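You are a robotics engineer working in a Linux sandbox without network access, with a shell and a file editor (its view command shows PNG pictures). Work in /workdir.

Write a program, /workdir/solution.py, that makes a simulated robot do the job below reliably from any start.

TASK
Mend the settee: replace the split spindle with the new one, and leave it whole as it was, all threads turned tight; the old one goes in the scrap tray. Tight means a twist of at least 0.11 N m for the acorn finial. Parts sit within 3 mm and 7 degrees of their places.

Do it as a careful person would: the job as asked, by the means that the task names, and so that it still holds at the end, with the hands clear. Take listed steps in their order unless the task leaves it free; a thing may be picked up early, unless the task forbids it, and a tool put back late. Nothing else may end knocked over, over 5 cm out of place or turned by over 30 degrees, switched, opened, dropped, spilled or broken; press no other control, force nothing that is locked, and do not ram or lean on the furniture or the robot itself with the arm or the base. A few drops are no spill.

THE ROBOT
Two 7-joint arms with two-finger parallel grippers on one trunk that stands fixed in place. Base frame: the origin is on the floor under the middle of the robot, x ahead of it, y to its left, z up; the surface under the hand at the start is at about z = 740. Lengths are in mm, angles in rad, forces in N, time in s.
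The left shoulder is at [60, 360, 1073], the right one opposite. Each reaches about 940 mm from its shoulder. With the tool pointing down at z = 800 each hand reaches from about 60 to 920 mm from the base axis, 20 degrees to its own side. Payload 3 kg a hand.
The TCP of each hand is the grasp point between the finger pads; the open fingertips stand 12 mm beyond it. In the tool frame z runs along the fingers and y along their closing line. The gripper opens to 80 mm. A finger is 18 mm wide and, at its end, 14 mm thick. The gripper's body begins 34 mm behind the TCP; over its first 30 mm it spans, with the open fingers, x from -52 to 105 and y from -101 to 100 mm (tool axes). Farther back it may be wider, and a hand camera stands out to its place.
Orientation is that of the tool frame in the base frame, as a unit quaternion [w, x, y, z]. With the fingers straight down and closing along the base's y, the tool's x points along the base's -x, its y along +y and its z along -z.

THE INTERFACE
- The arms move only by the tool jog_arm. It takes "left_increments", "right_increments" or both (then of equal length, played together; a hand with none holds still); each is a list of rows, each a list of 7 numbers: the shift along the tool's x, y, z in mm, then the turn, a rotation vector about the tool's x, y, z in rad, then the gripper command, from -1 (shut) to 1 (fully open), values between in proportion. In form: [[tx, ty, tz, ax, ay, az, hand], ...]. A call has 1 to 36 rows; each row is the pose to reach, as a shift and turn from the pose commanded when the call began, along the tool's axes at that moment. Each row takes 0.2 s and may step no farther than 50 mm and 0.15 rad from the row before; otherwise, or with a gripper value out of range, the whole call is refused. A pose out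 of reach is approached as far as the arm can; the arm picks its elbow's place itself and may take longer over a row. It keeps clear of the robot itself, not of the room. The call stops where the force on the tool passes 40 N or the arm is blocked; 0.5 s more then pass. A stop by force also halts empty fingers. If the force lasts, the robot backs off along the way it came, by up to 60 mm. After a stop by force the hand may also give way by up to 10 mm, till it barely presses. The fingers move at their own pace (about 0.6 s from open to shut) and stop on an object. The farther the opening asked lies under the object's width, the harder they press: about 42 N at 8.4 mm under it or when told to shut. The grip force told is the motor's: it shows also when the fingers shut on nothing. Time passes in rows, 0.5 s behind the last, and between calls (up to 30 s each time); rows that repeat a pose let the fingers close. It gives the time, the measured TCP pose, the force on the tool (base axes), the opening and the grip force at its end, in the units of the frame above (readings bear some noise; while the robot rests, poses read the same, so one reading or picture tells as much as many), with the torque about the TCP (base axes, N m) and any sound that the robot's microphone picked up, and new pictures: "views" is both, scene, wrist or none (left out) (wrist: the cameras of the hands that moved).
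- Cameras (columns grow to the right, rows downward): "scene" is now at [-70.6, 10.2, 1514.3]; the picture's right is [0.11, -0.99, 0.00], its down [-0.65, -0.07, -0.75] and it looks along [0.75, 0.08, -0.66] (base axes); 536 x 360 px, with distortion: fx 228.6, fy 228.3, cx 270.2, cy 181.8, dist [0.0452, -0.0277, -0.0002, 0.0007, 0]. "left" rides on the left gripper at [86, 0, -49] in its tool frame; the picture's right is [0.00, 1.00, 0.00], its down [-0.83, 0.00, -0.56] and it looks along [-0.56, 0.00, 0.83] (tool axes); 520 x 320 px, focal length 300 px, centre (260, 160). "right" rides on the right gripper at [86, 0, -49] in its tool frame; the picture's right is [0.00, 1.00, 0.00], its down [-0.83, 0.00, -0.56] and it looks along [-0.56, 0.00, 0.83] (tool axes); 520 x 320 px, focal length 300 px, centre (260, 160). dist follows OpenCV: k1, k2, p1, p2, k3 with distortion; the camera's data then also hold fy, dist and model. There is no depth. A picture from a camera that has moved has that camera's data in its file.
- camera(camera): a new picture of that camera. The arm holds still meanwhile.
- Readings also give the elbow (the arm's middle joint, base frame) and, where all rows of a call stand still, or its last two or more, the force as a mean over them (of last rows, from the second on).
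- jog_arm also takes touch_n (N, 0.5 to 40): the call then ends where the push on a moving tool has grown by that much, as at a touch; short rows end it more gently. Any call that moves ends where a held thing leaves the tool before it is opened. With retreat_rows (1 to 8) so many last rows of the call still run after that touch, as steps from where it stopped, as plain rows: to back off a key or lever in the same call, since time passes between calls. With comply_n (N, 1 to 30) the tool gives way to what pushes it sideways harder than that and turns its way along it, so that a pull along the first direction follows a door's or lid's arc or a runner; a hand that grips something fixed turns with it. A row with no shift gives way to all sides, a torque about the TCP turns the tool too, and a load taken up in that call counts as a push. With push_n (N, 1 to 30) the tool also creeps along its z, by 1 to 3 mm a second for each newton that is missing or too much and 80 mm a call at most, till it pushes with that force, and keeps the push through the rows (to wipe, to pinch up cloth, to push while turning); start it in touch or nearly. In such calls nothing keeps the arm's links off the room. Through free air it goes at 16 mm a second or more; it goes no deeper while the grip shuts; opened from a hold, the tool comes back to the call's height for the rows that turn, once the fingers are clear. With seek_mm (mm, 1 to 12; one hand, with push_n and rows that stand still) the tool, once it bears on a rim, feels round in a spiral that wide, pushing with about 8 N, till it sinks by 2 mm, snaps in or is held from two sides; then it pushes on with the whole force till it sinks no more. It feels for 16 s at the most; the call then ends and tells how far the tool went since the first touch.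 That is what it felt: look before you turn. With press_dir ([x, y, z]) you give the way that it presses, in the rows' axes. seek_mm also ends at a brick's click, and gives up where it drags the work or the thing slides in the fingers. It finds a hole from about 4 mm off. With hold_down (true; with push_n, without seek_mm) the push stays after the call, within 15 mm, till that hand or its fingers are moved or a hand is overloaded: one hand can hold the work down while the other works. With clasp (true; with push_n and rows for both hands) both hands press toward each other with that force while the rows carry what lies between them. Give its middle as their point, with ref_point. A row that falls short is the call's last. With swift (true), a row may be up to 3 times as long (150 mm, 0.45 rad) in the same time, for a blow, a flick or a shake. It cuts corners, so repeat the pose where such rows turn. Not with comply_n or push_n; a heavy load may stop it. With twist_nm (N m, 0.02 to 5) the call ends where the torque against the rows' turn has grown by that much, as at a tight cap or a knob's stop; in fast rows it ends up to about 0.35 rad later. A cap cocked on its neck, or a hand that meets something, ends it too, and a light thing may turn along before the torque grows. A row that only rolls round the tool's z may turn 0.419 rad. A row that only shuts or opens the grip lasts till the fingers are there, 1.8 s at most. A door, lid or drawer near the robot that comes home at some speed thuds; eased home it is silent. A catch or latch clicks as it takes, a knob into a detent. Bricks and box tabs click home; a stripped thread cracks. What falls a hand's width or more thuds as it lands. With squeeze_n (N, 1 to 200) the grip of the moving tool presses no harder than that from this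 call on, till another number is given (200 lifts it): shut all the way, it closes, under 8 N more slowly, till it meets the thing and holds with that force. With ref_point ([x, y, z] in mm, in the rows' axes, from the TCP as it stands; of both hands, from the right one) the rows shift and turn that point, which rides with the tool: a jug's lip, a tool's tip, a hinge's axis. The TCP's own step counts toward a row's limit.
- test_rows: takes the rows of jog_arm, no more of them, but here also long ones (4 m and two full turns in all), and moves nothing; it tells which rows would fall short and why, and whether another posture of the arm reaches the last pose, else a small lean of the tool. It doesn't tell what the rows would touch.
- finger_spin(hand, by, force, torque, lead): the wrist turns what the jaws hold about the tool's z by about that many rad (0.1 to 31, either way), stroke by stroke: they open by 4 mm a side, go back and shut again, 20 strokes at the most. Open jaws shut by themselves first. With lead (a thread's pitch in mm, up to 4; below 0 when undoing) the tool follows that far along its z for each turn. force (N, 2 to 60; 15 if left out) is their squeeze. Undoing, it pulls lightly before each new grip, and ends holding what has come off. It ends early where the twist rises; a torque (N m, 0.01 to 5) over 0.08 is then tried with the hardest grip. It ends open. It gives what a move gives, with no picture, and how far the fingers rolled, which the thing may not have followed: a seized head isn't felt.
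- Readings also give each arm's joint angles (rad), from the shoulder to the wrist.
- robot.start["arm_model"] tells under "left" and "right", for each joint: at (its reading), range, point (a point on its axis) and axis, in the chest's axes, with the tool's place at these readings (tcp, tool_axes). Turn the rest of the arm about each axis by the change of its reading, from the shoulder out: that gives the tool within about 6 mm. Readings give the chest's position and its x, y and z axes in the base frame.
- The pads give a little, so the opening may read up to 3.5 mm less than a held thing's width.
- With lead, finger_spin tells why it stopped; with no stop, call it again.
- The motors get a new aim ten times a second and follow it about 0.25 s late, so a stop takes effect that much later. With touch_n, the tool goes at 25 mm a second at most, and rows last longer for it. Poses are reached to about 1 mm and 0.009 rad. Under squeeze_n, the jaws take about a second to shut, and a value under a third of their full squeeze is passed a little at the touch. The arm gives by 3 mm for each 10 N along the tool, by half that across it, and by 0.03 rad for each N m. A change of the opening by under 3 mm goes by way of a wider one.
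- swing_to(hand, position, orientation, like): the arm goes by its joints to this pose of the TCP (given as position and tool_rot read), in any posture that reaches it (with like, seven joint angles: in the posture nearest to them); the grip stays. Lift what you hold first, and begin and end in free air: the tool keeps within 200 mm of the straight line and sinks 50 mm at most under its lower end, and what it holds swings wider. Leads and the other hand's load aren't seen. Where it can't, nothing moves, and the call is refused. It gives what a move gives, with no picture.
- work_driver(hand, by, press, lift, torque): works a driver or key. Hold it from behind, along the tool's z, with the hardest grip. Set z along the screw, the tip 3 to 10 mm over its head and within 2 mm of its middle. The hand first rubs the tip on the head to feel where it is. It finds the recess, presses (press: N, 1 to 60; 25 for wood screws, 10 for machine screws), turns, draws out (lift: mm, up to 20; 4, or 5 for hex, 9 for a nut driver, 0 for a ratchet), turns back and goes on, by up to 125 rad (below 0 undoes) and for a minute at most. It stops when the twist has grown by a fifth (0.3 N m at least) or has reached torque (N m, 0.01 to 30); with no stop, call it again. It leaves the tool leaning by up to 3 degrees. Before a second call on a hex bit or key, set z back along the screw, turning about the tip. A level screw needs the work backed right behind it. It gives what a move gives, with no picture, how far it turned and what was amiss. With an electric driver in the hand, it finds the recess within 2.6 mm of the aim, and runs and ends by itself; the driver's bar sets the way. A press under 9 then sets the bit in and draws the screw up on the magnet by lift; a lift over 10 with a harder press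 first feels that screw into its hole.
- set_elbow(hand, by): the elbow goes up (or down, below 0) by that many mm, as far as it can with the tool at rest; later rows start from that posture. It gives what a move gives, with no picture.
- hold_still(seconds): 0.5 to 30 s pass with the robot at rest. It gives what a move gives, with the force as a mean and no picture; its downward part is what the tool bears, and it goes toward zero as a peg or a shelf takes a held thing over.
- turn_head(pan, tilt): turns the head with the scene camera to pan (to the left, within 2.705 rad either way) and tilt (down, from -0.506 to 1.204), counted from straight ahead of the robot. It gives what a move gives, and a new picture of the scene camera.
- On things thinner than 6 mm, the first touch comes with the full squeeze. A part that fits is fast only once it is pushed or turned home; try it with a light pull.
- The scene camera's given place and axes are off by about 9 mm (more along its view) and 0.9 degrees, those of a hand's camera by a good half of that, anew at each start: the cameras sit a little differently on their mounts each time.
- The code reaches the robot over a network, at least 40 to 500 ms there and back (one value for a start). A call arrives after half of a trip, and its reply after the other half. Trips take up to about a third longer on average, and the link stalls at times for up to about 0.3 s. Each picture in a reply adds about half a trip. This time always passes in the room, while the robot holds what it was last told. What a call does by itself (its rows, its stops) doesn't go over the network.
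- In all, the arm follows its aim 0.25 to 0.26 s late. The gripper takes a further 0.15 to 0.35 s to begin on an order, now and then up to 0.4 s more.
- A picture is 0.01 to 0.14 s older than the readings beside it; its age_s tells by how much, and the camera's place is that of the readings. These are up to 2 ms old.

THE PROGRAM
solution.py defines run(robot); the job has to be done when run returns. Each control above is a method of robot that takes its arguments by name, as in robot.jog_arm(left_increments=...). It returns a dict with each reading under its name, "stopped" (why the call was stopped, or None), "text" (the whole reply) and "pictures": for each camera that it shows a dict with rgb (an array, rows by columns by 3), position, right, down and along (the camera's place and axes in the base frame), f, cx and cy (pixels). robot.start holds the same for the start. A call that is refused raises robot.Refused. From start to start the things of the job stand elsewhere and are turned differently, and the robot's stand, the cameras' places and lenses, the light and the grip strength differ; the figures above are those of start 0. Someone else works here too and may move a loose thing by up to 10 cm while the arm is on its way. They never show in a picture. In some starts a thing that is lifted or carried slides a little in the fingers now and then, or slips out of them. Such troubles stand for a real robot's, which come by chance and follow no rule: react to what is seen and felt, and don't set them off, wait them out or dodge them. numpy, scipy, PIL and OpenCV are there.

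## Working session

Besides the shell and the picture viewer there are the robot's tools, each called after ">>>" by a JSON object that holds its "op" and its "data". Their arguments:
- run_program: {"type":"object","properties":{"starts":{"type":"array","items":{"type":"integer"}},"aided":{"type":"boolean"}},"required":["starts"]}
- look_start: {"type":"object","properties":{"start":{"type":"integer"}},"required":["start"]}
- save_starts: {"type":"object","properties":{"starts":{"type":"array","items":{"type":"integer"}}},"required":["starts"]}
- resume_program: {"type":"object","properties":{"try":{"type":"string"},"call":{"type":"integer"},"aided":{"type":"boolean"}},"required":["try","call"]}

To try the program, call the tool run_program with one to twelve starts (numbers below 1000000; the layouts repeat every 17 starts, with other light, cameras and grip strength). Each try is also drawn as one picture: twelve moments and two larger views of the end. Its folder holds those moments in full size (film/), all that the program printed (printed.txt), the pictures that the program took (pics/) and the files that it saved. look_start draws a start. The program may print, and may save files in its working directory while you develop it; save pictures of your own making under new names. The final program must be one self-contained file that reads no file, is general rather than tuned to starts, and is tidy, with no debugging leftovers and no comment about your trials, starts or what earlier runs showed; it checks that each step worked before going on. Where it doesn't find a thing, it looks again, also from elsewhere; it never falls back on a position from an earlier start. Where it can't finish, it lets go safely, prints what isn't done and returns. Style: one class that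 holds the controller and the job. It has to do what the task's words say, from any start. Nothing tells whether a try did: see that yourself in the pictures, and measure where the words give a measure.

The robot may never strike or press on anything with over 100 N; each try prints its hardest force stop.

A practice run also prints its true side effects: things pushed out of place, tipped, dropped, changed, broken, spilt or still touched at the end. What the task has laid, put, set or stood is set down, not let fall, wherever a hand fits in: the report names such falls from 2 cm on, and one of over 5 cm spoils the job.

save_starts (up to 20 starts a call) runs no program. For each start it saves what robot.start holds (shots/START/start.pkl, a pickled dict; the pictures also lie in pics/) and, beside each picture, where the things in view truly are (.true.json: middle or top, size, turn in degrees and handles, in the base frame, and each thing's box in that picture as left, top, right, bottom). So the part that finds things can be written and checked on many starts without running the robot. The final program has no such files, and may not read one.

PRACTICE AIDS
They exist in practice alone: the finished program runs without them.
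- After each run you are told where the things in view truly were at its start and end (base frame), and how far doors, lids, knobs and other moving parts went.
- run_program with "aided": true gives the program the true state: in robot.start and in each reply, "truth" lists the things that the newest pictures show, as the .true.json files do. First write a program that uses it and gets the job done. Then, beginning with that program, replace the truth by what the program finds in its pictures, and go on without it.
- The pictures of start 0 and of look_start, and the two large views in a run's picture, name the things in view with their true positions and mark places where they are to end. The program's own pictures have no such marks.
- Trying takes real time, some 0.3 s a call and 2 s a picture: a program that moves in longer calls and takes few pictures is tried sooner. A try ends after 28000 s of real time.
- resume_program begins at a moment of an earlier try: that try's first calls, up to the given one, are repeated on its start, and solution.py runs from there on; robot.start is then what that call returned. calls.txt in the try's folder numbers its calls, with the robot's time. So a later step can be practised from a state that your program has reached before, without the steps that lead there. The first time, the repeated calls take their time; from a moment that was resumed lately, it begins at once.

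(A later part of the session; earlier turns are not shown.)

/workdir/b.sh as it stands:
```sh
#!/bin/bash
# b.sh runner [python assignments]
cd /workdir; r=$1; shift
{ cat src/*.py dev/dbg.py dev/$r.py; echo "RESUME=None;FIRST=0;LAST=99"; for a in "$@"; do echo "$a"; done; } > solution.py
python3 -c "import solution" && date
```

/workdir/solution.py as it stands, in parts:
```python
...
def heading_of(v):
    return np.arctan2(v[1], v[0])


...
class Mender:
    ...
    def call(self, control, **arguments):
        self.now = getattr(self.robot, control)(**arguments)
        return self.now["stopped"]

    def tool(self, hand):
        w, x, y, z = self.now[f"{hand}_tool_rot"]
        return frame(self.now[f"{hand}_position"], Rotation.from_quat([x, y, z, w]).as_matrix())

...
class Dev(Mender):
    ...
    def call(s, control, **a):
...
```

>>> {"op": "resume_program", "data": {"try": "017_start4", "call": 44, "aided": true}}

```text
start 4: the program ran to its end; ended at 96 s after 22 calls; force stops 0; side effects: none; picture: runs/018_start4/film.png
truly, at the start (base frame, mm): settee seat middle [477.0, 6.0, 851.0], turned -90.0 degrees; long back rod middle [517.0, 68.0, 878.0], turned -90.0 degrees; long back rod middle [517.0, 26.0, 878.0], turned -90.0 degrees; long back rod middle [516.0, -16.0, 878.0], turned -90.0 degrees; long back rod middle [516.0, -58.0, 878.0], turned -90.0 degrees; spindle middle [437.0, 111.0, 847.0], turned -90.0 degrees; spindle middle [687.0, 78.0, 774.0], turned 32.0 degrees; arm rest middle [477.0, 111.0, 876.0], turned -90.0 degrees; post bobbin middle [517.0, 110.0, 907.0], turned -90.0 degrees; arm rest middle [476.0, -99.0, 876.0], turned -90.0 degrees; post bobbin middle [516.0, -100.0, 907.0], turned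 -90.0 degrees; crest rail middle [516.0, 5.0, 943.0], turned -90.0 degrees; acorn finial middle [517.0, 110.0, 972.0], turned -90.0 degrees; acorn finial middle [516.0, -100.0, 972.0], turned -90.0 degrees; split spindle middle [436.0, -99.0, 847.0], turned -90.0 degrees; doll scrap tray top [693.0, -96.0, 744.0], turned -31.0 degrees
truly, at the end (base frame, mm): settee seat middle [477.0, 6.0, 851.0], turned -90.0 degrees; long back rod middle [517.0, 69.0, 878.0], turned -90.0 degrees; long back rod middle [517.0, 27.0, 878.0], turned -90.0 degrees; long back rod middle [517.0, -15.0, 878.0], turned -90.0 degrees; long back rod middle [517.0, -57.0, 878.0], turned -90.0 degrees; spindle middle [438.0, 111.0, 847.0], turned -90.0 degrees; spindle middle [687.0, 78.0, 774.0], turned 32.0 degrees; arm rest middle [478.0, 111.0, 876.0], turned -90.0 degrees; post bobbin middle [517.0, 111.0, 907.0], turned -90.0 degrees; arm rest middle [476.0, -99.0, 876.0], turned -90.0 degrees; post bobbin middle [516.0, -99.0, 907.0], turned -90.0 degrees; crest rail middle [517.0, 6.0, 943.0], turned -90.0 degrees; acorn finial middle [518.0, 111.0, 973.0], turned -159.0 degrees; acorn finial middle [517.0, -99.0, 972.0], turned -90.0 degrees; split spindle middle [437.0, -99.0, 847.0], turned -90.0 degrees; doll scrap tray top [693.0, -96.0, 744.0], turned -31.0 degrees
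im 1.1 [517.4, 110.4, 972.2] F [0.3, 0.0, 0.2] T [0.01, 0.0, -0.01] op 26.9 q [1.138, 0.45, -0.387, 1.747, 0.204, 0.983, 1.672]  []
slow: real 12.0 sim 1.2 [517.4, 110.4, 972.3] F [-0.5, 0.1, -1.4] T [-0.02, 0.02, -0.15] op 26.9 q [1.129, 0.449, -0.377, 1.747, 0.199, 0.983, 1.616]  []
slow: real 10.6 sim 1.2 [517.4, 110.4, 972.3] F [-0.3, 0.0, -0.4] T [0.02, -0.02, -0.14] op 26.9 q [1.121, 0.447, -0.367, 1.745, 0.194, 0.983, 1.562]  []
slow: real 16.4 sim 1.9 [517.3, 110.4, 972.3] F [-0.7, 0.6, 0.3] T [0.0, -0.01, -0.15] op 26.9 q [1.112, 0.445, -0.356, 1.745, 0.187, 0.983, 1.504]  []
slow: real 9.9 sim 1.2 [518.3, 110.6, 972.2] F [-0.3, -1.1, 0.2] T [-0.04, 0.0, -0.13] op 26.9 q [1.101, 0.447, -0.347, 1.744, 0.182, 0.984, 1.45]  []
slow: real 10.6 sim 1.2 [517.3, 110.4, 972.4] F [-0.1, 0.2, 0.1] T [-0.01, -0.01, -0.05] op 26.9 q [1.094, 0.442, -0.337, 1.747, 0.176, 0.983, 1.393]  []
turn: real 42.6 sim 2.9 [517.4, 110.6, 973.8] F [0.5, 1.6, -0.3] T [0.0, 0.03, -0.02] op 26.9 q [0.468, 0.445, 0.377, 1.747, -0.19, 0.981, -3.185]  []
    [('settee', [477.0, 6.0, 851.0], -90.0), ('acorn ', [518.0, 110.0, 974.0], -159.0), ('acorn ', [517.0, -100.0, 972.0], -90.0)]
open: real 7.4 sim 2.6 [517.5, 110.5, 973.6] F [0.0, 0.9, -0.3] T [0.01, 0.01, -0.01] op 37.9 q [0.468, 0.445, 0.377, 1.747, -0.19, 0.983, -3.183]  []
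back refused row 1 steps farther than a row can; nothing moved
shut: real 6.0 sim 1.2 [517.5, 110.6, 973.6] F [-0.1, 1.0, 1.3] T [0.01, -0.03, -0.01] op 26.8 q [0.469, 0.445, 0.377, 1.747, -0.19, 0.983, -3.182]  []
turn refused row 1 steps farther than a row can; nothing moved
    [('settee', [477.0, 6.0, 851.0], -90.0), ('acorn ', [518.0, 111.0, 973.0], -159.0), ('acorn ', [517.0, -99.0, 972.0], -90.0)]
open: real 6.6 sim 1.4 [518.0, 110.5, 973.8] F [-0.4, 0.6, -0.2] T [0.01, 0.02, -0.02] op 37.9 q [0.468, 0.449, 0.377, 1.742, -0.188, 0.988, -3.183]  []
up: real 0.8 sim 0.8 [518.3, 110.3, 1015.4] F [0.0, -0.2, -0.6] T [0.0, 0.01, 0.0] op 37.9 q [0.456, 0.403, 0.394, 1.7, -0.168, 1.073, -3.197]  []
still: real 1.3 sim 1.5 [518.5, 110.3, 1015.9] F [-0.5, -0.2, -0.3] T [0.0, 0.01, 0.0] op 37.9 q [0.456, 0.403, 0.394, 1.696, -0.169, 1.077, -3.197]  []
still: real 1.1 sim 1.6 [518.5, 110.3, 1015.9] F [-0.3, 0.7, -0.8] T [0.03, 0.0, 0.01] op 37.9 q [0.456, 0.403, 0.394, 1.696, -0.169, 1.077, -3.197]  []
still: real 1.8 sim 1.6 [518.5, 110.3, 1015.9] F [-0.6, 0.3, -0.4] T [-0.02, 0.01, -0.03] op 37.9 q [0.456, 0.403, 0.394, 1.696, -0.169, 1.077, -3.197]  []
```

```bash
cd /workdir; cat runs/018*/printed.txt
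```

```text
[0.782, 0.421, 0.016, 1.747, -0.007, 0.979, -0.764]
still: real 1.1 sim 1.4 [517.2, 108.3, 973.2] F [0.0, 0.2, -0.5] T [-0.01, -0.03, -0.02] op 37.9 q [0.784, 0.417, 0.016, 1.751, -0.007, 0.977, -0.764]  []
wind: real 1.9 sim 1.9 [518.5, 110.5, 972.3] F [1.4, 0.0, 0.2] T [-0.05, 0.02, 0.02] op 37.9 q [1.14, 0.452, -0.389, 1.744, 0.206, 0.984, 1.677]  []
    [('settee', [477.0, 6.0, 851.0], -90.0), ('acorn ', [517.0, 110.0, 972.0], -90.0), ('acorn ', [516.0, -100.0, 972.0], -90.0)]
shut: real 6.2 sim 1.6 [517.4, 110.4, 972.2] F [0.1, 0.0, 0.5] T [-0.02, 0.01, -0.02] op 26.9 q [1.138, 0.45, -0.387, 1.747, 0.204, 0.983, 1.672]  []
still: real 11.1 sim 1.1 [517.4, 110.4, 972.2] F [0.3, 0.0, 0.2] T [0.01, 0.0, -0.01] op 26.9 q [1.138, 0.45, -0.387, 1.747, 0.204, 0.983, 1.672]  []
slow: real 12.0 sim 1.2 [517.4, 110.4, 972.3] F [-0.5, 0.1, -1.4] T [-0.02, 0.02, -0.15] op 26.9 q [1.129, 0.449, -0.377, 1.747, 0.199, 0.983, 1.616]  []
slow: real 10.6 sim 1.2 [517.4, 110.4, 972.3] F [-0.3, 0.0, -0.4] T [0.02, -0.02, -0.14] op 26.9 q [1.121, 0.447, -0.367, 1.745, 0.194, 0.983, 1.562]  []
slow: real 16.4 sim 1.9 [517.3, 110.4, 972.3] F [-0.7, 0.6, 0.3] T [0.0, -0.01, -0.15] op 26.9 q [1.112, 0.445, -0.356, 1.745, 0.187, 0.983, 1.504]  []
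slow: real 9.9 sim 1.2 [518.3, 110.6, 972.2] F [-0.3, -1.1, 0.2] T [-0.04, 0.0, -0.13] op 26.9 q [1.101, 0.447, -0.347, 1.744, 0.182, 0.984, 1.45]  []
slow: real 10.6 sim 1.2 [517.3, 110.4, 972.4] F [-0.1, 0.2, 0.1] T [-0.01, -0.01, -0.05] op 26.9 q [1.094, 0.442, -0.337, 1.747, 0.176, 0.983, 1.393]  []
turn: real 42.6 sim 2.9 [517.4, 110.6, 973.8] F [0.5, 1.6, -0.3] T [0.0, 0.03, -0.02] op 26.9 q [0.468, 0.445, 0.377, 1.747, -0.19, 0.981, -3.185]  []
    [('settee', [477.0, 6.0, 851.0], -90.0), ('acorn ', [518.0, 110.0, 974.0], -159.0), ('acorn ', [517.0, -100.0, 972.0], -90.0)]
open: real 7.4 sim 2.6 [517.5, 110.5, 973.6] F [0.0, 0.9, -0.3] T [0.01, 0.01, -0.01] op 37.9 q [0.468, 0.445, 0.377, 1.747, -0.19, 0.983, -3.183]  []
back refused row 1 steps farther than a row can; nothing moved
shut: real 6.0 sim 1.2 [517.5, 110.6, 973.6] F [-0.1, 1.0, 1.3] T [0.01, -0.03, -0.01] op 26.8 q [0.469, 0.445, 0.377, 1.747, -0.19, 0.983, -3.182]  []
turn refused row 1 steps farther than a row can; nothing moved
    [('settee', [477.0, 6.0, 851.0], -90.0), ('acorn ', [518.0, 111.0, 973.0], -159.0), ('acorn ', [517.0, -99.0, 972.0], -90.0)]
open: real 6.6 sim 1.4 [518.0, 110.5, 973.8] F [-0.4, 0.6, -0.2] T [0.01, 0.02, -0.02] op 37.9 q [0.468, 0.449, 0.377, 1.742, -0.188, 0.988, -3.183]  []
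up: real 0.8 sim 0.8 [518.3, 110.3, 1015.4] F [0.0, -0.2, -0.6] T [0.0, 0.01, 0.0] op 37.9 q [0.456, 0.403, 0.394, 1.7, -0.168, 1.073, -3.197]  []
still: real 1.3 sim 1.5 [518.5, 110.3, 1015.9] F [-0.5, -0.2, -0.3] T [0.0, 0.01, 0.0] op 37.9 q [0.456, 0.403, 0.394, 1.696, -0.169, 1.077, -3.197]  []
still: real 1.1 sim 1.6 [518.5, 110.3, 1015.9] F [-0.3, 0.7, -0.8] T [0.03, 0.0, 0.01] op 37.9 q [0.456, 0.403, 0.394, 1.696, -0.169, 1.077, -3.197]  []
still: real 1.8 sim 1.6 [518.5, 110.3, 1015.9] F [-0.6, 0.3, -0.4] T [-0.02, 0.01, -0.03] op 37.9 q [0.456, 0.403, 0.394, 1.696, -0.169, 1.077, -3.197]  []
```

```bash
cd /workdir; ls -l --time-style=full-iso runs/016_start*/{solution.py,state_35.pkl,printed.txt} | awk '{print $7,$9}'; nproc
cat > dev/x2.py <<'E'
def run(robot):
    m = Dev(robot); h='right'; r=m.robot
    def J(tag,rows,**k):
        t=time.time(); t0=m.now['time']
        try: st=m.call('jog_arm',right_increments=[[float(v) for v in row] for row in rows],**k)
        except robot.Refused as e: print(tag,'refused',e); return
        n=m.now; T=m.tool(h)
        print(f"{tag}: real {time.time()-t:.0f} sim {n['time']-t0:.1f}",n[h+'_position'],f'hd {np.degrees(heading_of(T[:3,0])):.1f}','Fz',n[h+'_wrist_force'][2],'Tz',n[h+'_ft_torque'][2],'op',n[h+'_opening'],'q7',n[h+'_joint angles'][6],(st or '')[:100],[l[:150] for l in n['text'].split('\n') if 'out of reach' in l or 'sound' in l or 'heard' in l],flush=True)
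        return st
    def tr():
        r.camera(camera=h); print('   ',[(t['name'][:6],t['centre'],t['yaw']) for t in r.truth if t['name'] in('acorn finial','settee seat')][:2])
    def roll(a,g,step,lead=0):
        n=int(abs(a)/step)+1
        return [[0,0,lead*a*k/n/6.283,0,0,a*k/n,g] for k in range(1,n+1)]
    O=-0.05
    J('shut+undo',[[0,0,0,0,0,0,-1]]+roll(-1.6,-1,0.41,1.25),squeeze_n=14); tr()
    J('fast',roll(3,-1,0.41,1.25),twist_nm=0.07); tr()
    J('undo',roll(-1.0,-1,0.41,1.25),squeeze_n=200)
    J('med',roll(2,-1,0.1,1.25),twist_nm=0.07); tr()
    for i in range(9):
        J('slow',[[0,0,0,0,0,0.05,-1]])
    tr()
E
./b.sh x2
```

```text
05:16:46.044141510 runs/016_start0/printed.txt
05:15:10.962623310 runs/016_start0/solution.py
05:16:33.426042972 runs/016_start0/state_35.pkl
05:16:39.641332660 runs/016_start3/printed.txt
05:15:11.955430526 runs/016_start3/solution.py
05:16:32.554106876 runs/016_start3/state_35.pkl
2
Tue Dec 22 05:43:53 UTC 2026
```

>>> {"op": "resume_program", "data": {"try": "017_start4", "call": 44, "aided": true}}

```text
start 4: the program ran to its end; ended at 86 s after 17 calls; force stops 0; side effects: doll finial is still touched; picture: runs/019_start4/film.png
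truly, at the start (base frame, mm): settee seat middle [477.0, 6.0, 851.0], turned -90.0 degrees; long back rod middle [517.0, 68.0, 878.0], turned -90.0 degrees; long back rod middle [517.0, 26.0, 878.0], turned -90.0 degrees; long back rod middle [516.0, -16.0, 878.0], turned -90.0 degrees; long back rod middle [516.0, -58.0, 878.0], turned -90.0 degrees; spindle middle [437.0, 111.0, 847.0], turned -90.0 degrees; spindle middle [687.0, 78.0, 774.0], turned 32.0 degrees; arm rest middle [477.0, 111.0, 876.0], turned -90.0 degrees; post bobbin middle [517.0, 110.0, 907.0], turned -90.0 degrees; arm rest middle [476.0, -99.0, 876.0], turned -90.0 degrees; post bobbin middle [516.0, -100.0, 907.0], turned -90.0 degrees; crest rail middle [516.0, 5.0, 943.0], turned -90.0 degrees; acorn finial middle [517.0, 110.0, 972.0], turned -90.0 degrees; acorn finial middle [516.0, -100.0, 972.0], turned -90.0 degrees; split spindle middle [436.0, -99.0, 847.0], turned -90.0 degrees; doll scrap tray top [693.0, -96.0, 744.0], turned -31.0 degrees
truly, at the end (base frame, mm): settee seat middle [462.0, 14.0, 851.0], turned -98.0 degrees; long back rod middle [511.0, 70.0, 878.0], turned -98.0 degrees; long back rod middle [505.0, 29.0, 878.0], turned -98.0 degrees; long back rod middle [499.0, -13.0, 878.0], turned -98.0 degrees; long back rod middle [493.0, -55.0, 878.0], turned -98.0 degrees; spindle middle [438.0, 123.0, 847.0], turned -98.0 degrees; spindle middle [687.0, 78.0, 774.0], turned 32.0 degrees; arm rest middle [477.0, 117.0, 876.0], turned -98.0 degrees; post bobbin middle [517.0, 112.0, 907.0], turned -98.0 degrees; arm rest middle [447.0, -90.0, 876.0], turned -98.0 degrees; post bobbin middle [487.0, -96.0, 907.0], turned -98.0 degrees; crest rail middle [502.0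, 8.0, 943.0], turned -98.0 degrees; acorn finial middle [517.0, 112.0, 972.0], turned -98.0 degrees; acorn finial middle [487.0, -96.0, 972.0], turned -98.0 degrees; split spindle middle [408.0, -85.0, 847.0], turned -99.0 degrees; doll scrap tray top [693.0, -96.0, 744.0], turned -31.0 degrees
shut+undo: real 18 sim 3.3 [517.5, 110.4, 973.8] hd 1.4 Fz 2.3 Tz 0.04 op 27.0 q7 -2.293  []
    [('settee', [477.0, 5.0, 851.0], -89.0), ('acorn ', [516.0, 110.0, 972.0], -12.0)]
fast: real 14 sim 1.6 [516.9, 110.5, 973.4] hd -65.3 Fz 1.3 Tz 0.06 op 27.0 q7 -1.185 stopped in row 5 (right hand): the torque grew by the amount asked; the commanded pose is now the me []
    [('settee', [473.0, 7.0, 851.0], -92.0), ('acorn ', [516.0, 111.0, 972.0], -78.0)]
undo: real 16 sim 1.3 [516.9, 110.4, 973.6] hd -7.6 Fz 1.0 Tz 0.02 op 26.8 q7 -2.14  []
med: real 28 sim 2.8 [517.3, 110.0, 973.3] hd -61.3 Fz 0.2 Tz -0.07 op 26.7 q7 -1.243 stopped in row 11 (right hand): the torque grew by the amount asked; the commanded pose is now the m []
    [('settee', [473.0, 7.0, 851.0], -92.0), ('acorn ', [517.0, 111.0, 972.0], -73.0)]
slow: real 8 sim 1.0 [517.3, 110.0, 973.3] hd -63.6 Fz 0.2 Tz 0.07 op 26.7 q7 -1.204  []
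slow: real 7 sim 0.7 [517.2, 110.0, 973.3] hd -66.5 Fz 0.4 Tz 0.11 op 26.7 q7 -1.155  []
slow: real 5 sim 0.8 [517.2, 110.0, 973.3] hd -69.5 Fz -0.6 Tz 0.08 op 26.7 q7 -1.107  []
slow: real 5 sim 0.8 [517.1, 109.9, 973.3] hd -72.3 Fz 0.1 Tz 0.15 op 26.7 q7 -1.059  []
slow: real 6 sim 0.8 [517.4, 110.3, 973.3] hd -75.0 Fz 1.2 Tz 0.2 op 26.7 q7 -1.012  []
slow: real 5 sim 0.8 [517.4, 110.3, 973.3] hd -77.9 Fz 0.0 Tz 0.14 op 26.7 q7 -0.965  []
slow: real 7 sim 0.7 [517.4, 110.3, 973.3] hd -80.5 Fz -0.2 Tz 0.27 op 26.7 q7 -0.92  []
slow: real 10 sim 0.8 [518.1, 110.8, 973.6] hd -83.7 Fz 0.9 Tz 0.12 op 26.8 q7 -0.867  []
slow: real 8 sim 0.8 [516.9, 110.8, 973.4] hd -86.5 Fz -1.0 Tz 0.16 op 26.8 q7 -0.82  []
    [('settee', [462.0, 14.0, 851.0], -98.0), ('acorn ', [517.0, 112.0, 972.0], -98.0)]
```

```bash
cd /workdir; head -12 runs/019*/printed.txt
```

```text
shut+undo: real 18 sim 3.3 [517.5, 110.4, 973.8] hd 1.4 Fz 2.3 Tz 0.04 op 27.0 q7 -2.293  []
    [('settee', [477.0, 5.0, 851.0], -89.0), ('acorn ', [516.0, 110.0, 972.0], -12.0)]
fast: real 14 sim 1.6 [516.9, 110.5, 973.4] hd -65.3 Fz 1.3 Tz 0.06 op 27.0 q7 -1.185 stopped in row 5 (right hand): the torque grew by the amount asked; the commanded pose is now the me []
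    [('settee', [473.0, 7.0, 851.0], -92.0), ('acorn ', [516.0, 111.0, 972.0], -78.0)]
undo: real 16 sim 1.3 [516.9, 110.4, 973.6] hd -7.6 Fz 1.0 Tz 0.02 op 26.8 q7 -2.14  []
med: real 28 sim 2.8 [517.3, 110.0, 973.3] hd -61.3 Fz 0.2 Tz -0.07 op 26.7 q7 -1.243 stopped in row 11 (right hand): the torque grew by the amount asked; the commanded pose is now the m []
    [('settee', [473.0, 7.0, 851.0], -92.0), ('acorn ', [517.0, 111.0, 972.0], -73.0)]
slow: real 8 sim 1.0 [517.3, 110.0, 973.3] hd -63.6 Fz 0.2 Tz 0.07 op 26.7 q7 -1.204  []
slow: real 7 sim 0.7 [517.2, 110.0, 973.3] hd -66.5 Fz 0.4 Tz 0.11 op 26.7 q7 -1.155  []
slow: real 5 sim 0.8 [517.2, 110.0, 973.3] hd -69.5 Fz -0.6 Tz 0.08 op 26.7 q7 -1.107  []
slow: real 5 sim 0.8 [517.1, 109.9, 973.3] hd -72.3 Fz 0.1 Tz 0.15 op 26.7 q7 -1.059  []
slow: real 6 sim 0.8 [517.4, 110.3, 973.3] hd -75.0 Fz 1.2 Tz 0.2 op 26.7 q7 -1.012  []
```

```bash
cd /workdir; cat > dev/x3.py <<'E'
def run(robot):
    m = Dev(robot); h='right'; r=m.robot
    def J(tag,rows,**k):
        t=time.time(); t0=m.now['time']
        st=m.call('jog_arm',right_increments=[[float(v) for v in row] for row in rows],**k)
        n=m.now; T=m.tool(h); tz=[n[h+'_ft_torque'][2]]
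        for i in range(3): c=r.camera(camera=h); tz.append(c.get(h+'_ft_torque',[0,0,9])[2])
        y=[t['yaw'] for t in r.truth if t['name'] in('acorn finial','settee seat')]
        print(f"{tag} hd {np.degrees(heading_of(T[:3,0])):.1f}",'F',n[h+'_wrist_force'],'Tz',tz,f'{np.mean(tz):.3f}','yaw',y[0],'rel',y[1]-y[0],(st or '')[:60],[l[:150] for l in n['text'].split('\n') if 'sound' in l or 'heard' in l],flush=True)
        return st
    def roll(a,g,step,lead=0):
        n=int(abs(a)/step)+1
        return [[0,0,lead*a*k/n/6.283,0,0,a*k/n,g] for k in range(1,n+1)]
    J('shut',[[0,0,0,0,0,0,-1]],squeeze_n=200)
    for i in range(4): J('on',[[0,0,0,0,0,0.04,-1]])
    J('push',[[0,0,2,0,0,0.0,-1]])
    for i in range(2): J('on',[[0,0,0,0,0,0.04,-1]])
    J('unpush',[[0,0,-2,0,0,-0.03,-1]])
    for i in range(4): J('off',roll(-0.09,-1,0.05))
    J('off',roll(-0.2,-1,0.1)); 
    J('on',roll(0.2,-1,0.1))
    for i in range(8): J('on',[[0,0,0,0,0,0.05,-1]])
    print(robot.hold_still(seconds=0.5)['text'][-700:])
E
./b.sh x3
```

```text
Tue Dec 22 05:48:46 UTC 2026
```

>>> {"op": "resume_program", "data": {"try": "017_start4", "call": 44, "aided": true}}

```text
start 4: the program ran to its end; ended at 99 s after 93 calls; force stops 0; side effects: doll finial is still touched; picture: runs/020_start4/film.png
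truly, at the start (base frame, mm): settee seat middle [477.0, 6.0, 851.0], turned -90.0 degrees; long back rod middle [517.0, 68.0, 878.0], turned -90.0 degrees; long back rod middle [517.0, 26.0, 878.0], turned -90.0 degrees; long back rod middle [516.0, -16.0, 878.0], turned -90.0 degrees; long back rod middle [516.0, -58.0, 878.0], turned -90.0 degrees; spindle middle [437.0, 111.0, 847.0], turned -90.0 degrees; spindle middle [687.0, 78.0, 774.0], turned 32.0 degrees; arm rest middle [477.0, 111.0, 876.0], turned -90.0 degrees; post bobbin middle [517.0, 110.0, 907.0], turned -90.0 degrees; arm rest middle [476.0, -99.0, 876.0], turned -90.0 degrees; post bobbin middle [516.0, -100.0, 907.0], turned -90.0 degrees; crest rail middle [516.0, 5.0, 943.0], turned -90.0 degrees; acorn finial middle [517.0, 110.0, 972.0], turned -90.0 degrees; acorn finial middle [516.0, -100.0, 972.0], turned -90.0 degrees; split spindle middle [436.0, -99.0, 847.0], turned -90.0 degrees; doll scrap tray top [693.0, -96.0, 744.0], turned -31.0 degrees
truly, at the end (base frame, mm): settee seat middle [453.0, 20.0, 851.0], turned -104.0 degrees; long back rod middle [507.0, 71.0, 878.0], turned -104.0 degrees; long back rod middle [497.0, 30.0, 878.0], turned -104.0 degrees; long back rod middle [487.0, -11.0, 878.0], turned -104.0 degrees; long back rod middle [476.0, -51.0, 878.0], turned -104.0 degrees; spindle middle [440.0, 131.0, 847.0], turned -104.0 degrees; spindle middle [687.0, 78.0, 774.0], turned 32.0 degrees; arm rest middle [479.0, 121.0, 876.0], turned -104.0 degrees; post bobbin middle [518.0, 111.0, 907.0], turned -104.0 degrees; arm rest middle [427.0, -82.0, 876.0], turned -104.0 degrees; post bobbin middle [466.0, -92.0, 907.0], turned -104.0 degrees; crest rail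 middle [492.0, 10.0, 943.0], turned -104.0 degrees; acorn finial middle [518.0, 111.0, 972.0], turned -104.0 degrees; acorn finial middle [466.0, -92.0, 972.0], turned -104.0 degrees; split spindle middle [389.0, -73.0, 847.0], turned -104.0 degrees; doll scrap tray top [693.0, -96.0, 744.0], turned -31.0 degrees
 9] 6.748 yaw -90.0 rel 0.0  []
on hd -92.1 F [1.7, -1.7, 0.5] Tz [0.2, 9, 9, 9] 6.800 yaw -92.0 rel 0.0  []
on hd -94.8 F [1.4, -1.4, 2.0] Tz [0.12, 9, 9, 9] 6.780 yaw -95.0 rel 0.0  []
on hd -96.9 F [2.0, -2.5, 2.8] Tz [0.16, 9, 9, 9] 6.790 yaw -97.0 rel 0.0  []
on hd -99.2 F [0.5, -0.6, -0.2] Tz [0.15, 9, 9, 9] 6.787 yaw -99.0 rel 0.0  []
push hd -99.2 F [-0.5, -1.1, 5.4] Tz [0.13, 9, 9, 9] 6.783 yaw -99.0 rel 0.0  []
on hd -101.4 F [0.2, -0.6, 3.5] Tz [0.19, 9, 9, 9] 6.797 yaw -101.0 rel 0.0  []
on hd -103.5 F [-0.7, -1.2, 5.8] Tz [0.15, 9, 9, 9] 6.787 yaw -103.0 rel 0.0  []
unpush hd -102.8 F [-0.1, -0.6, 2.3] Tz [-0.16, 9, 9, 9] 6.710 yaw -103.0 rel 1.0  []
off hd -97.4 F [0.3, -0.4, 3.0] Tz [-0.21, 9, 9, 9] 6.697 yaw -103.0 rel 6.0  []
off hd -92.3 F [0.4, -0.6, 2.9] Tz [-0.16, 9, 9, 9] 6.710 yaw -103.0 rel 11.0  []
off hd -87.0 F [0.4, -0.2, 2.4] Tz [-0.12, 9, 9, 9] 6.720 yaw -103.0 rel 16.0  []
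off hd -81.9 F [1.5, 1.4, 3.2] Tz [-0.05, 9, 9, 9] 6.737 yaw -103.0 rel 22.0  []
off hd -70.2 F [2.1, 2.7, 2.3] Tz [0.0, 9, 9, 9] 6.750 yaw -103.0 rel 33.0  []
on hd -81.6 F [1.2, 2.5, 1.5] Tz [0.07, 9, 9, 9] 6.768 yaw -103.0 rel 22.0  []
on hd -84.4 F [0.2, -0.2, 0.3] Tz [0.1, 9, 9, 9] 6.775 yaw -103.0 rel 19.0  []
on hd -87.4 F [-0.2, -0.3, -0.7] Tz [0.12, 9, 9, 9] 6.780 yaw -103.0 rel 16.0  []
on hd -90.0 F [-0.1, 0.2, -0.1] Tz [0.11, 9, 9, 9] 6.777 yaw -103.0 rel 13.0  []
on hd -92.8 F [-0.4, -1.3, 2.5] Tz [0.13, 9, 9, 9] 6.783 yaw -103.0 rel 11.0  []
on hd -95.6 F [0.6, -0.2, 2.9] Tz [0.14, 9, 9, 9] 6.785 yaw -103.0 rel 8.0  []
on hd -98.3 F [-0.3, -1.0, 2.9] Tz [0.12, 9, 9, 9] 6.780 yaw -103.0 rel 5.0  []
on hd -101.6 F [-0.3, -1.9, 3.1] Tz [0.15, 9, 9, 9] 6.787 yaw -104.0 rel 3.0  []
on hd -104.4 F [1.0, -0.4, 0.4] Tz [0.12, 9, 9, 9] 6.780 yaw -104.0 rel 0.0  []
_mean force: [0.13, -0.33, -0.07]
left_ft_torque: [0.01, -0.01, 0.04]
left_opening: 79.9
left_finger_force: 0.1
left_joint angles: [-0.38, -0.611, -0.007, 2.424, -0.005, 1.325, -1.237]
left_elbow: [-44.3, 317.0, 1378.0]
right_position: [517.2, 109.8, 973.5]
right_tool_rot: [-0.001, -0.612, 0.791, 0.001]
right_wrist_force: [1.1, -0.7, 0.3]
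right_mean force: [0.92, -0.36, -0.15]
right_ft_torque: [-0.01, 0.02, 0.14]
right_opening: 26.9
right_finger_force: 32.2
right_joint angles: [0.824, 0.421, -0.028, 1.747, 0.017, 0.977, -0.531]
right_elbow: [202.0, -214.0, 1327.6]
chest position: [0.0, 0.2, 1073.0]
chest axes: [[1.0, 0.0, 0.0], [0.0, 1.0, 0.0], [0.0, 0.0, 1.0]]
head pan, tilt: [0.044, 0.848]
```

```bash
cd /workdir; head -24 runs/020*/printed.txt
```

```text
shut hd -90.3 F [0.0, 0.2, -0.5] Tz [-0.01, 9, 9, 9] 6.748 yaw -90.0 rel 0.0  []
on hd -92.1 F [1.7, -1.7, 0.5] Tz [0.2, 9, 9, 9] 6.800 yaw -92.0 rel 0.0  []
on hd -94.8 F [1.4, -1.4, 2.0] Tz [0.12, 9, 9, 9] 6.780 yaw -95.0 rel 0.0  []
on hd -96.9 F [2.0, -2.5, 2.8] Tz [0.16, 9, 9, 9] 6.790 yaw -97.0 rel 0.0  []
on hd -99.2 F [0.5, -0.6, -0.2] Tz [0.15, 9, 9, 9] 6.787 yaw -99.0 rel 0.0  []
push hd -99.2 F [-0.5, -1.1, 5.4] Tz [0.13, 9, 9, 9] 6.783 yaw -99.0 rel 0.0  []
on hd -101.4 F [0.2, -0.6, 3.5] Tz [0.19, 9, 9, 9] 6.797 yaw -101.0 rel 0.0  []
on hd -103.5 F [-0.7, -1.2, 5.8] Tz [0.15, 9, 9, 9] 6.787 yaw -103.0 rel 0.0  []
unpush hd -102.8 F [-0.1, -0.6, 2.3] Tz [-0.16, 9, 9, 9] 6.710 yaw -103.0 rel 1.0  []
off hd -97.4 F [0.3, -0.4, 3.0] Tz [-0.21, 9, 9, 9] 6.697 yaw -103.0 rel 6.0  []
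off hd -92.3 F [0.4, -0.6, 2.9] Tz [-0.16, 9, 9, 9] 6.710 yaw -103.0 rel 11.0  []
off hd -87.0 F [0.4, -0.2, 2.4] Tz [-0.12, 9, 9, 9] 6.720 yaw -103.0 rel 16.0  []
off hd -81.9 F [1.5, 1.4, 3.2] Tz [-0.05, 9, 9, 9] 6.737 yaw -103.0 rel 22.0  []
off hd -70.2 F [2.1, 2.7, 2.3] Tz [0.0, 9, 9, 9] 6.750 yaw -103.0 rel 33.0  []
on hd -81.6 F [1.2, 2.5, 1.5] Tz [0.07, 9, 9, 9] 6.768 yaw -103.0 rel 22.0  []
on hd -84.4 F [0.2, -0.2, 0.3] Tz [0.1, 9, 9, 9] 6.775 yaw -103.0 rel 19.0  []
on hd -87.4 F [-0.2, -0.3, -0.7] Tz [0.12, 9, 9, 9] 6.780 yaw -103.0 rel 16.0  []
on hd -90.0 F [-0.1, 0.2, -0.1] Tz [0.11, 9, 9, 9] 6.777 yaw -103.0 rel 13.0  []
on hd -92.8 F [-0.4, -1.3, 2.5] Tz [0.13, 9, 9, 9] 6.783 yaw -103.0 rel 11.0  []
on hd -95.6 F [0.6, -0.2, 2.9] Tz [0.14, 9, 9, 9] 6.785 yaw -103.0 rel 8.0  []
on hd -98.3 F [-0.3, -1.0, 2.9] Tz [0.12, 9, 9, 9] 6.780 yaw -103.0 rel 5.0  []
on hd -101.6 F [-0.3, -1.9, 3.1] Tz [0.15, 9, 9, 9] 6.787 yaw -104.0 rel 3.0  []
on hd -104.4 F [1.0, -0.4, 0.4] Tz [0.12, 9, 9, 9] 6.780 yaw -104.0 rel 0.0  []
_mean force: [0.13, -0.33, -0.07]
```

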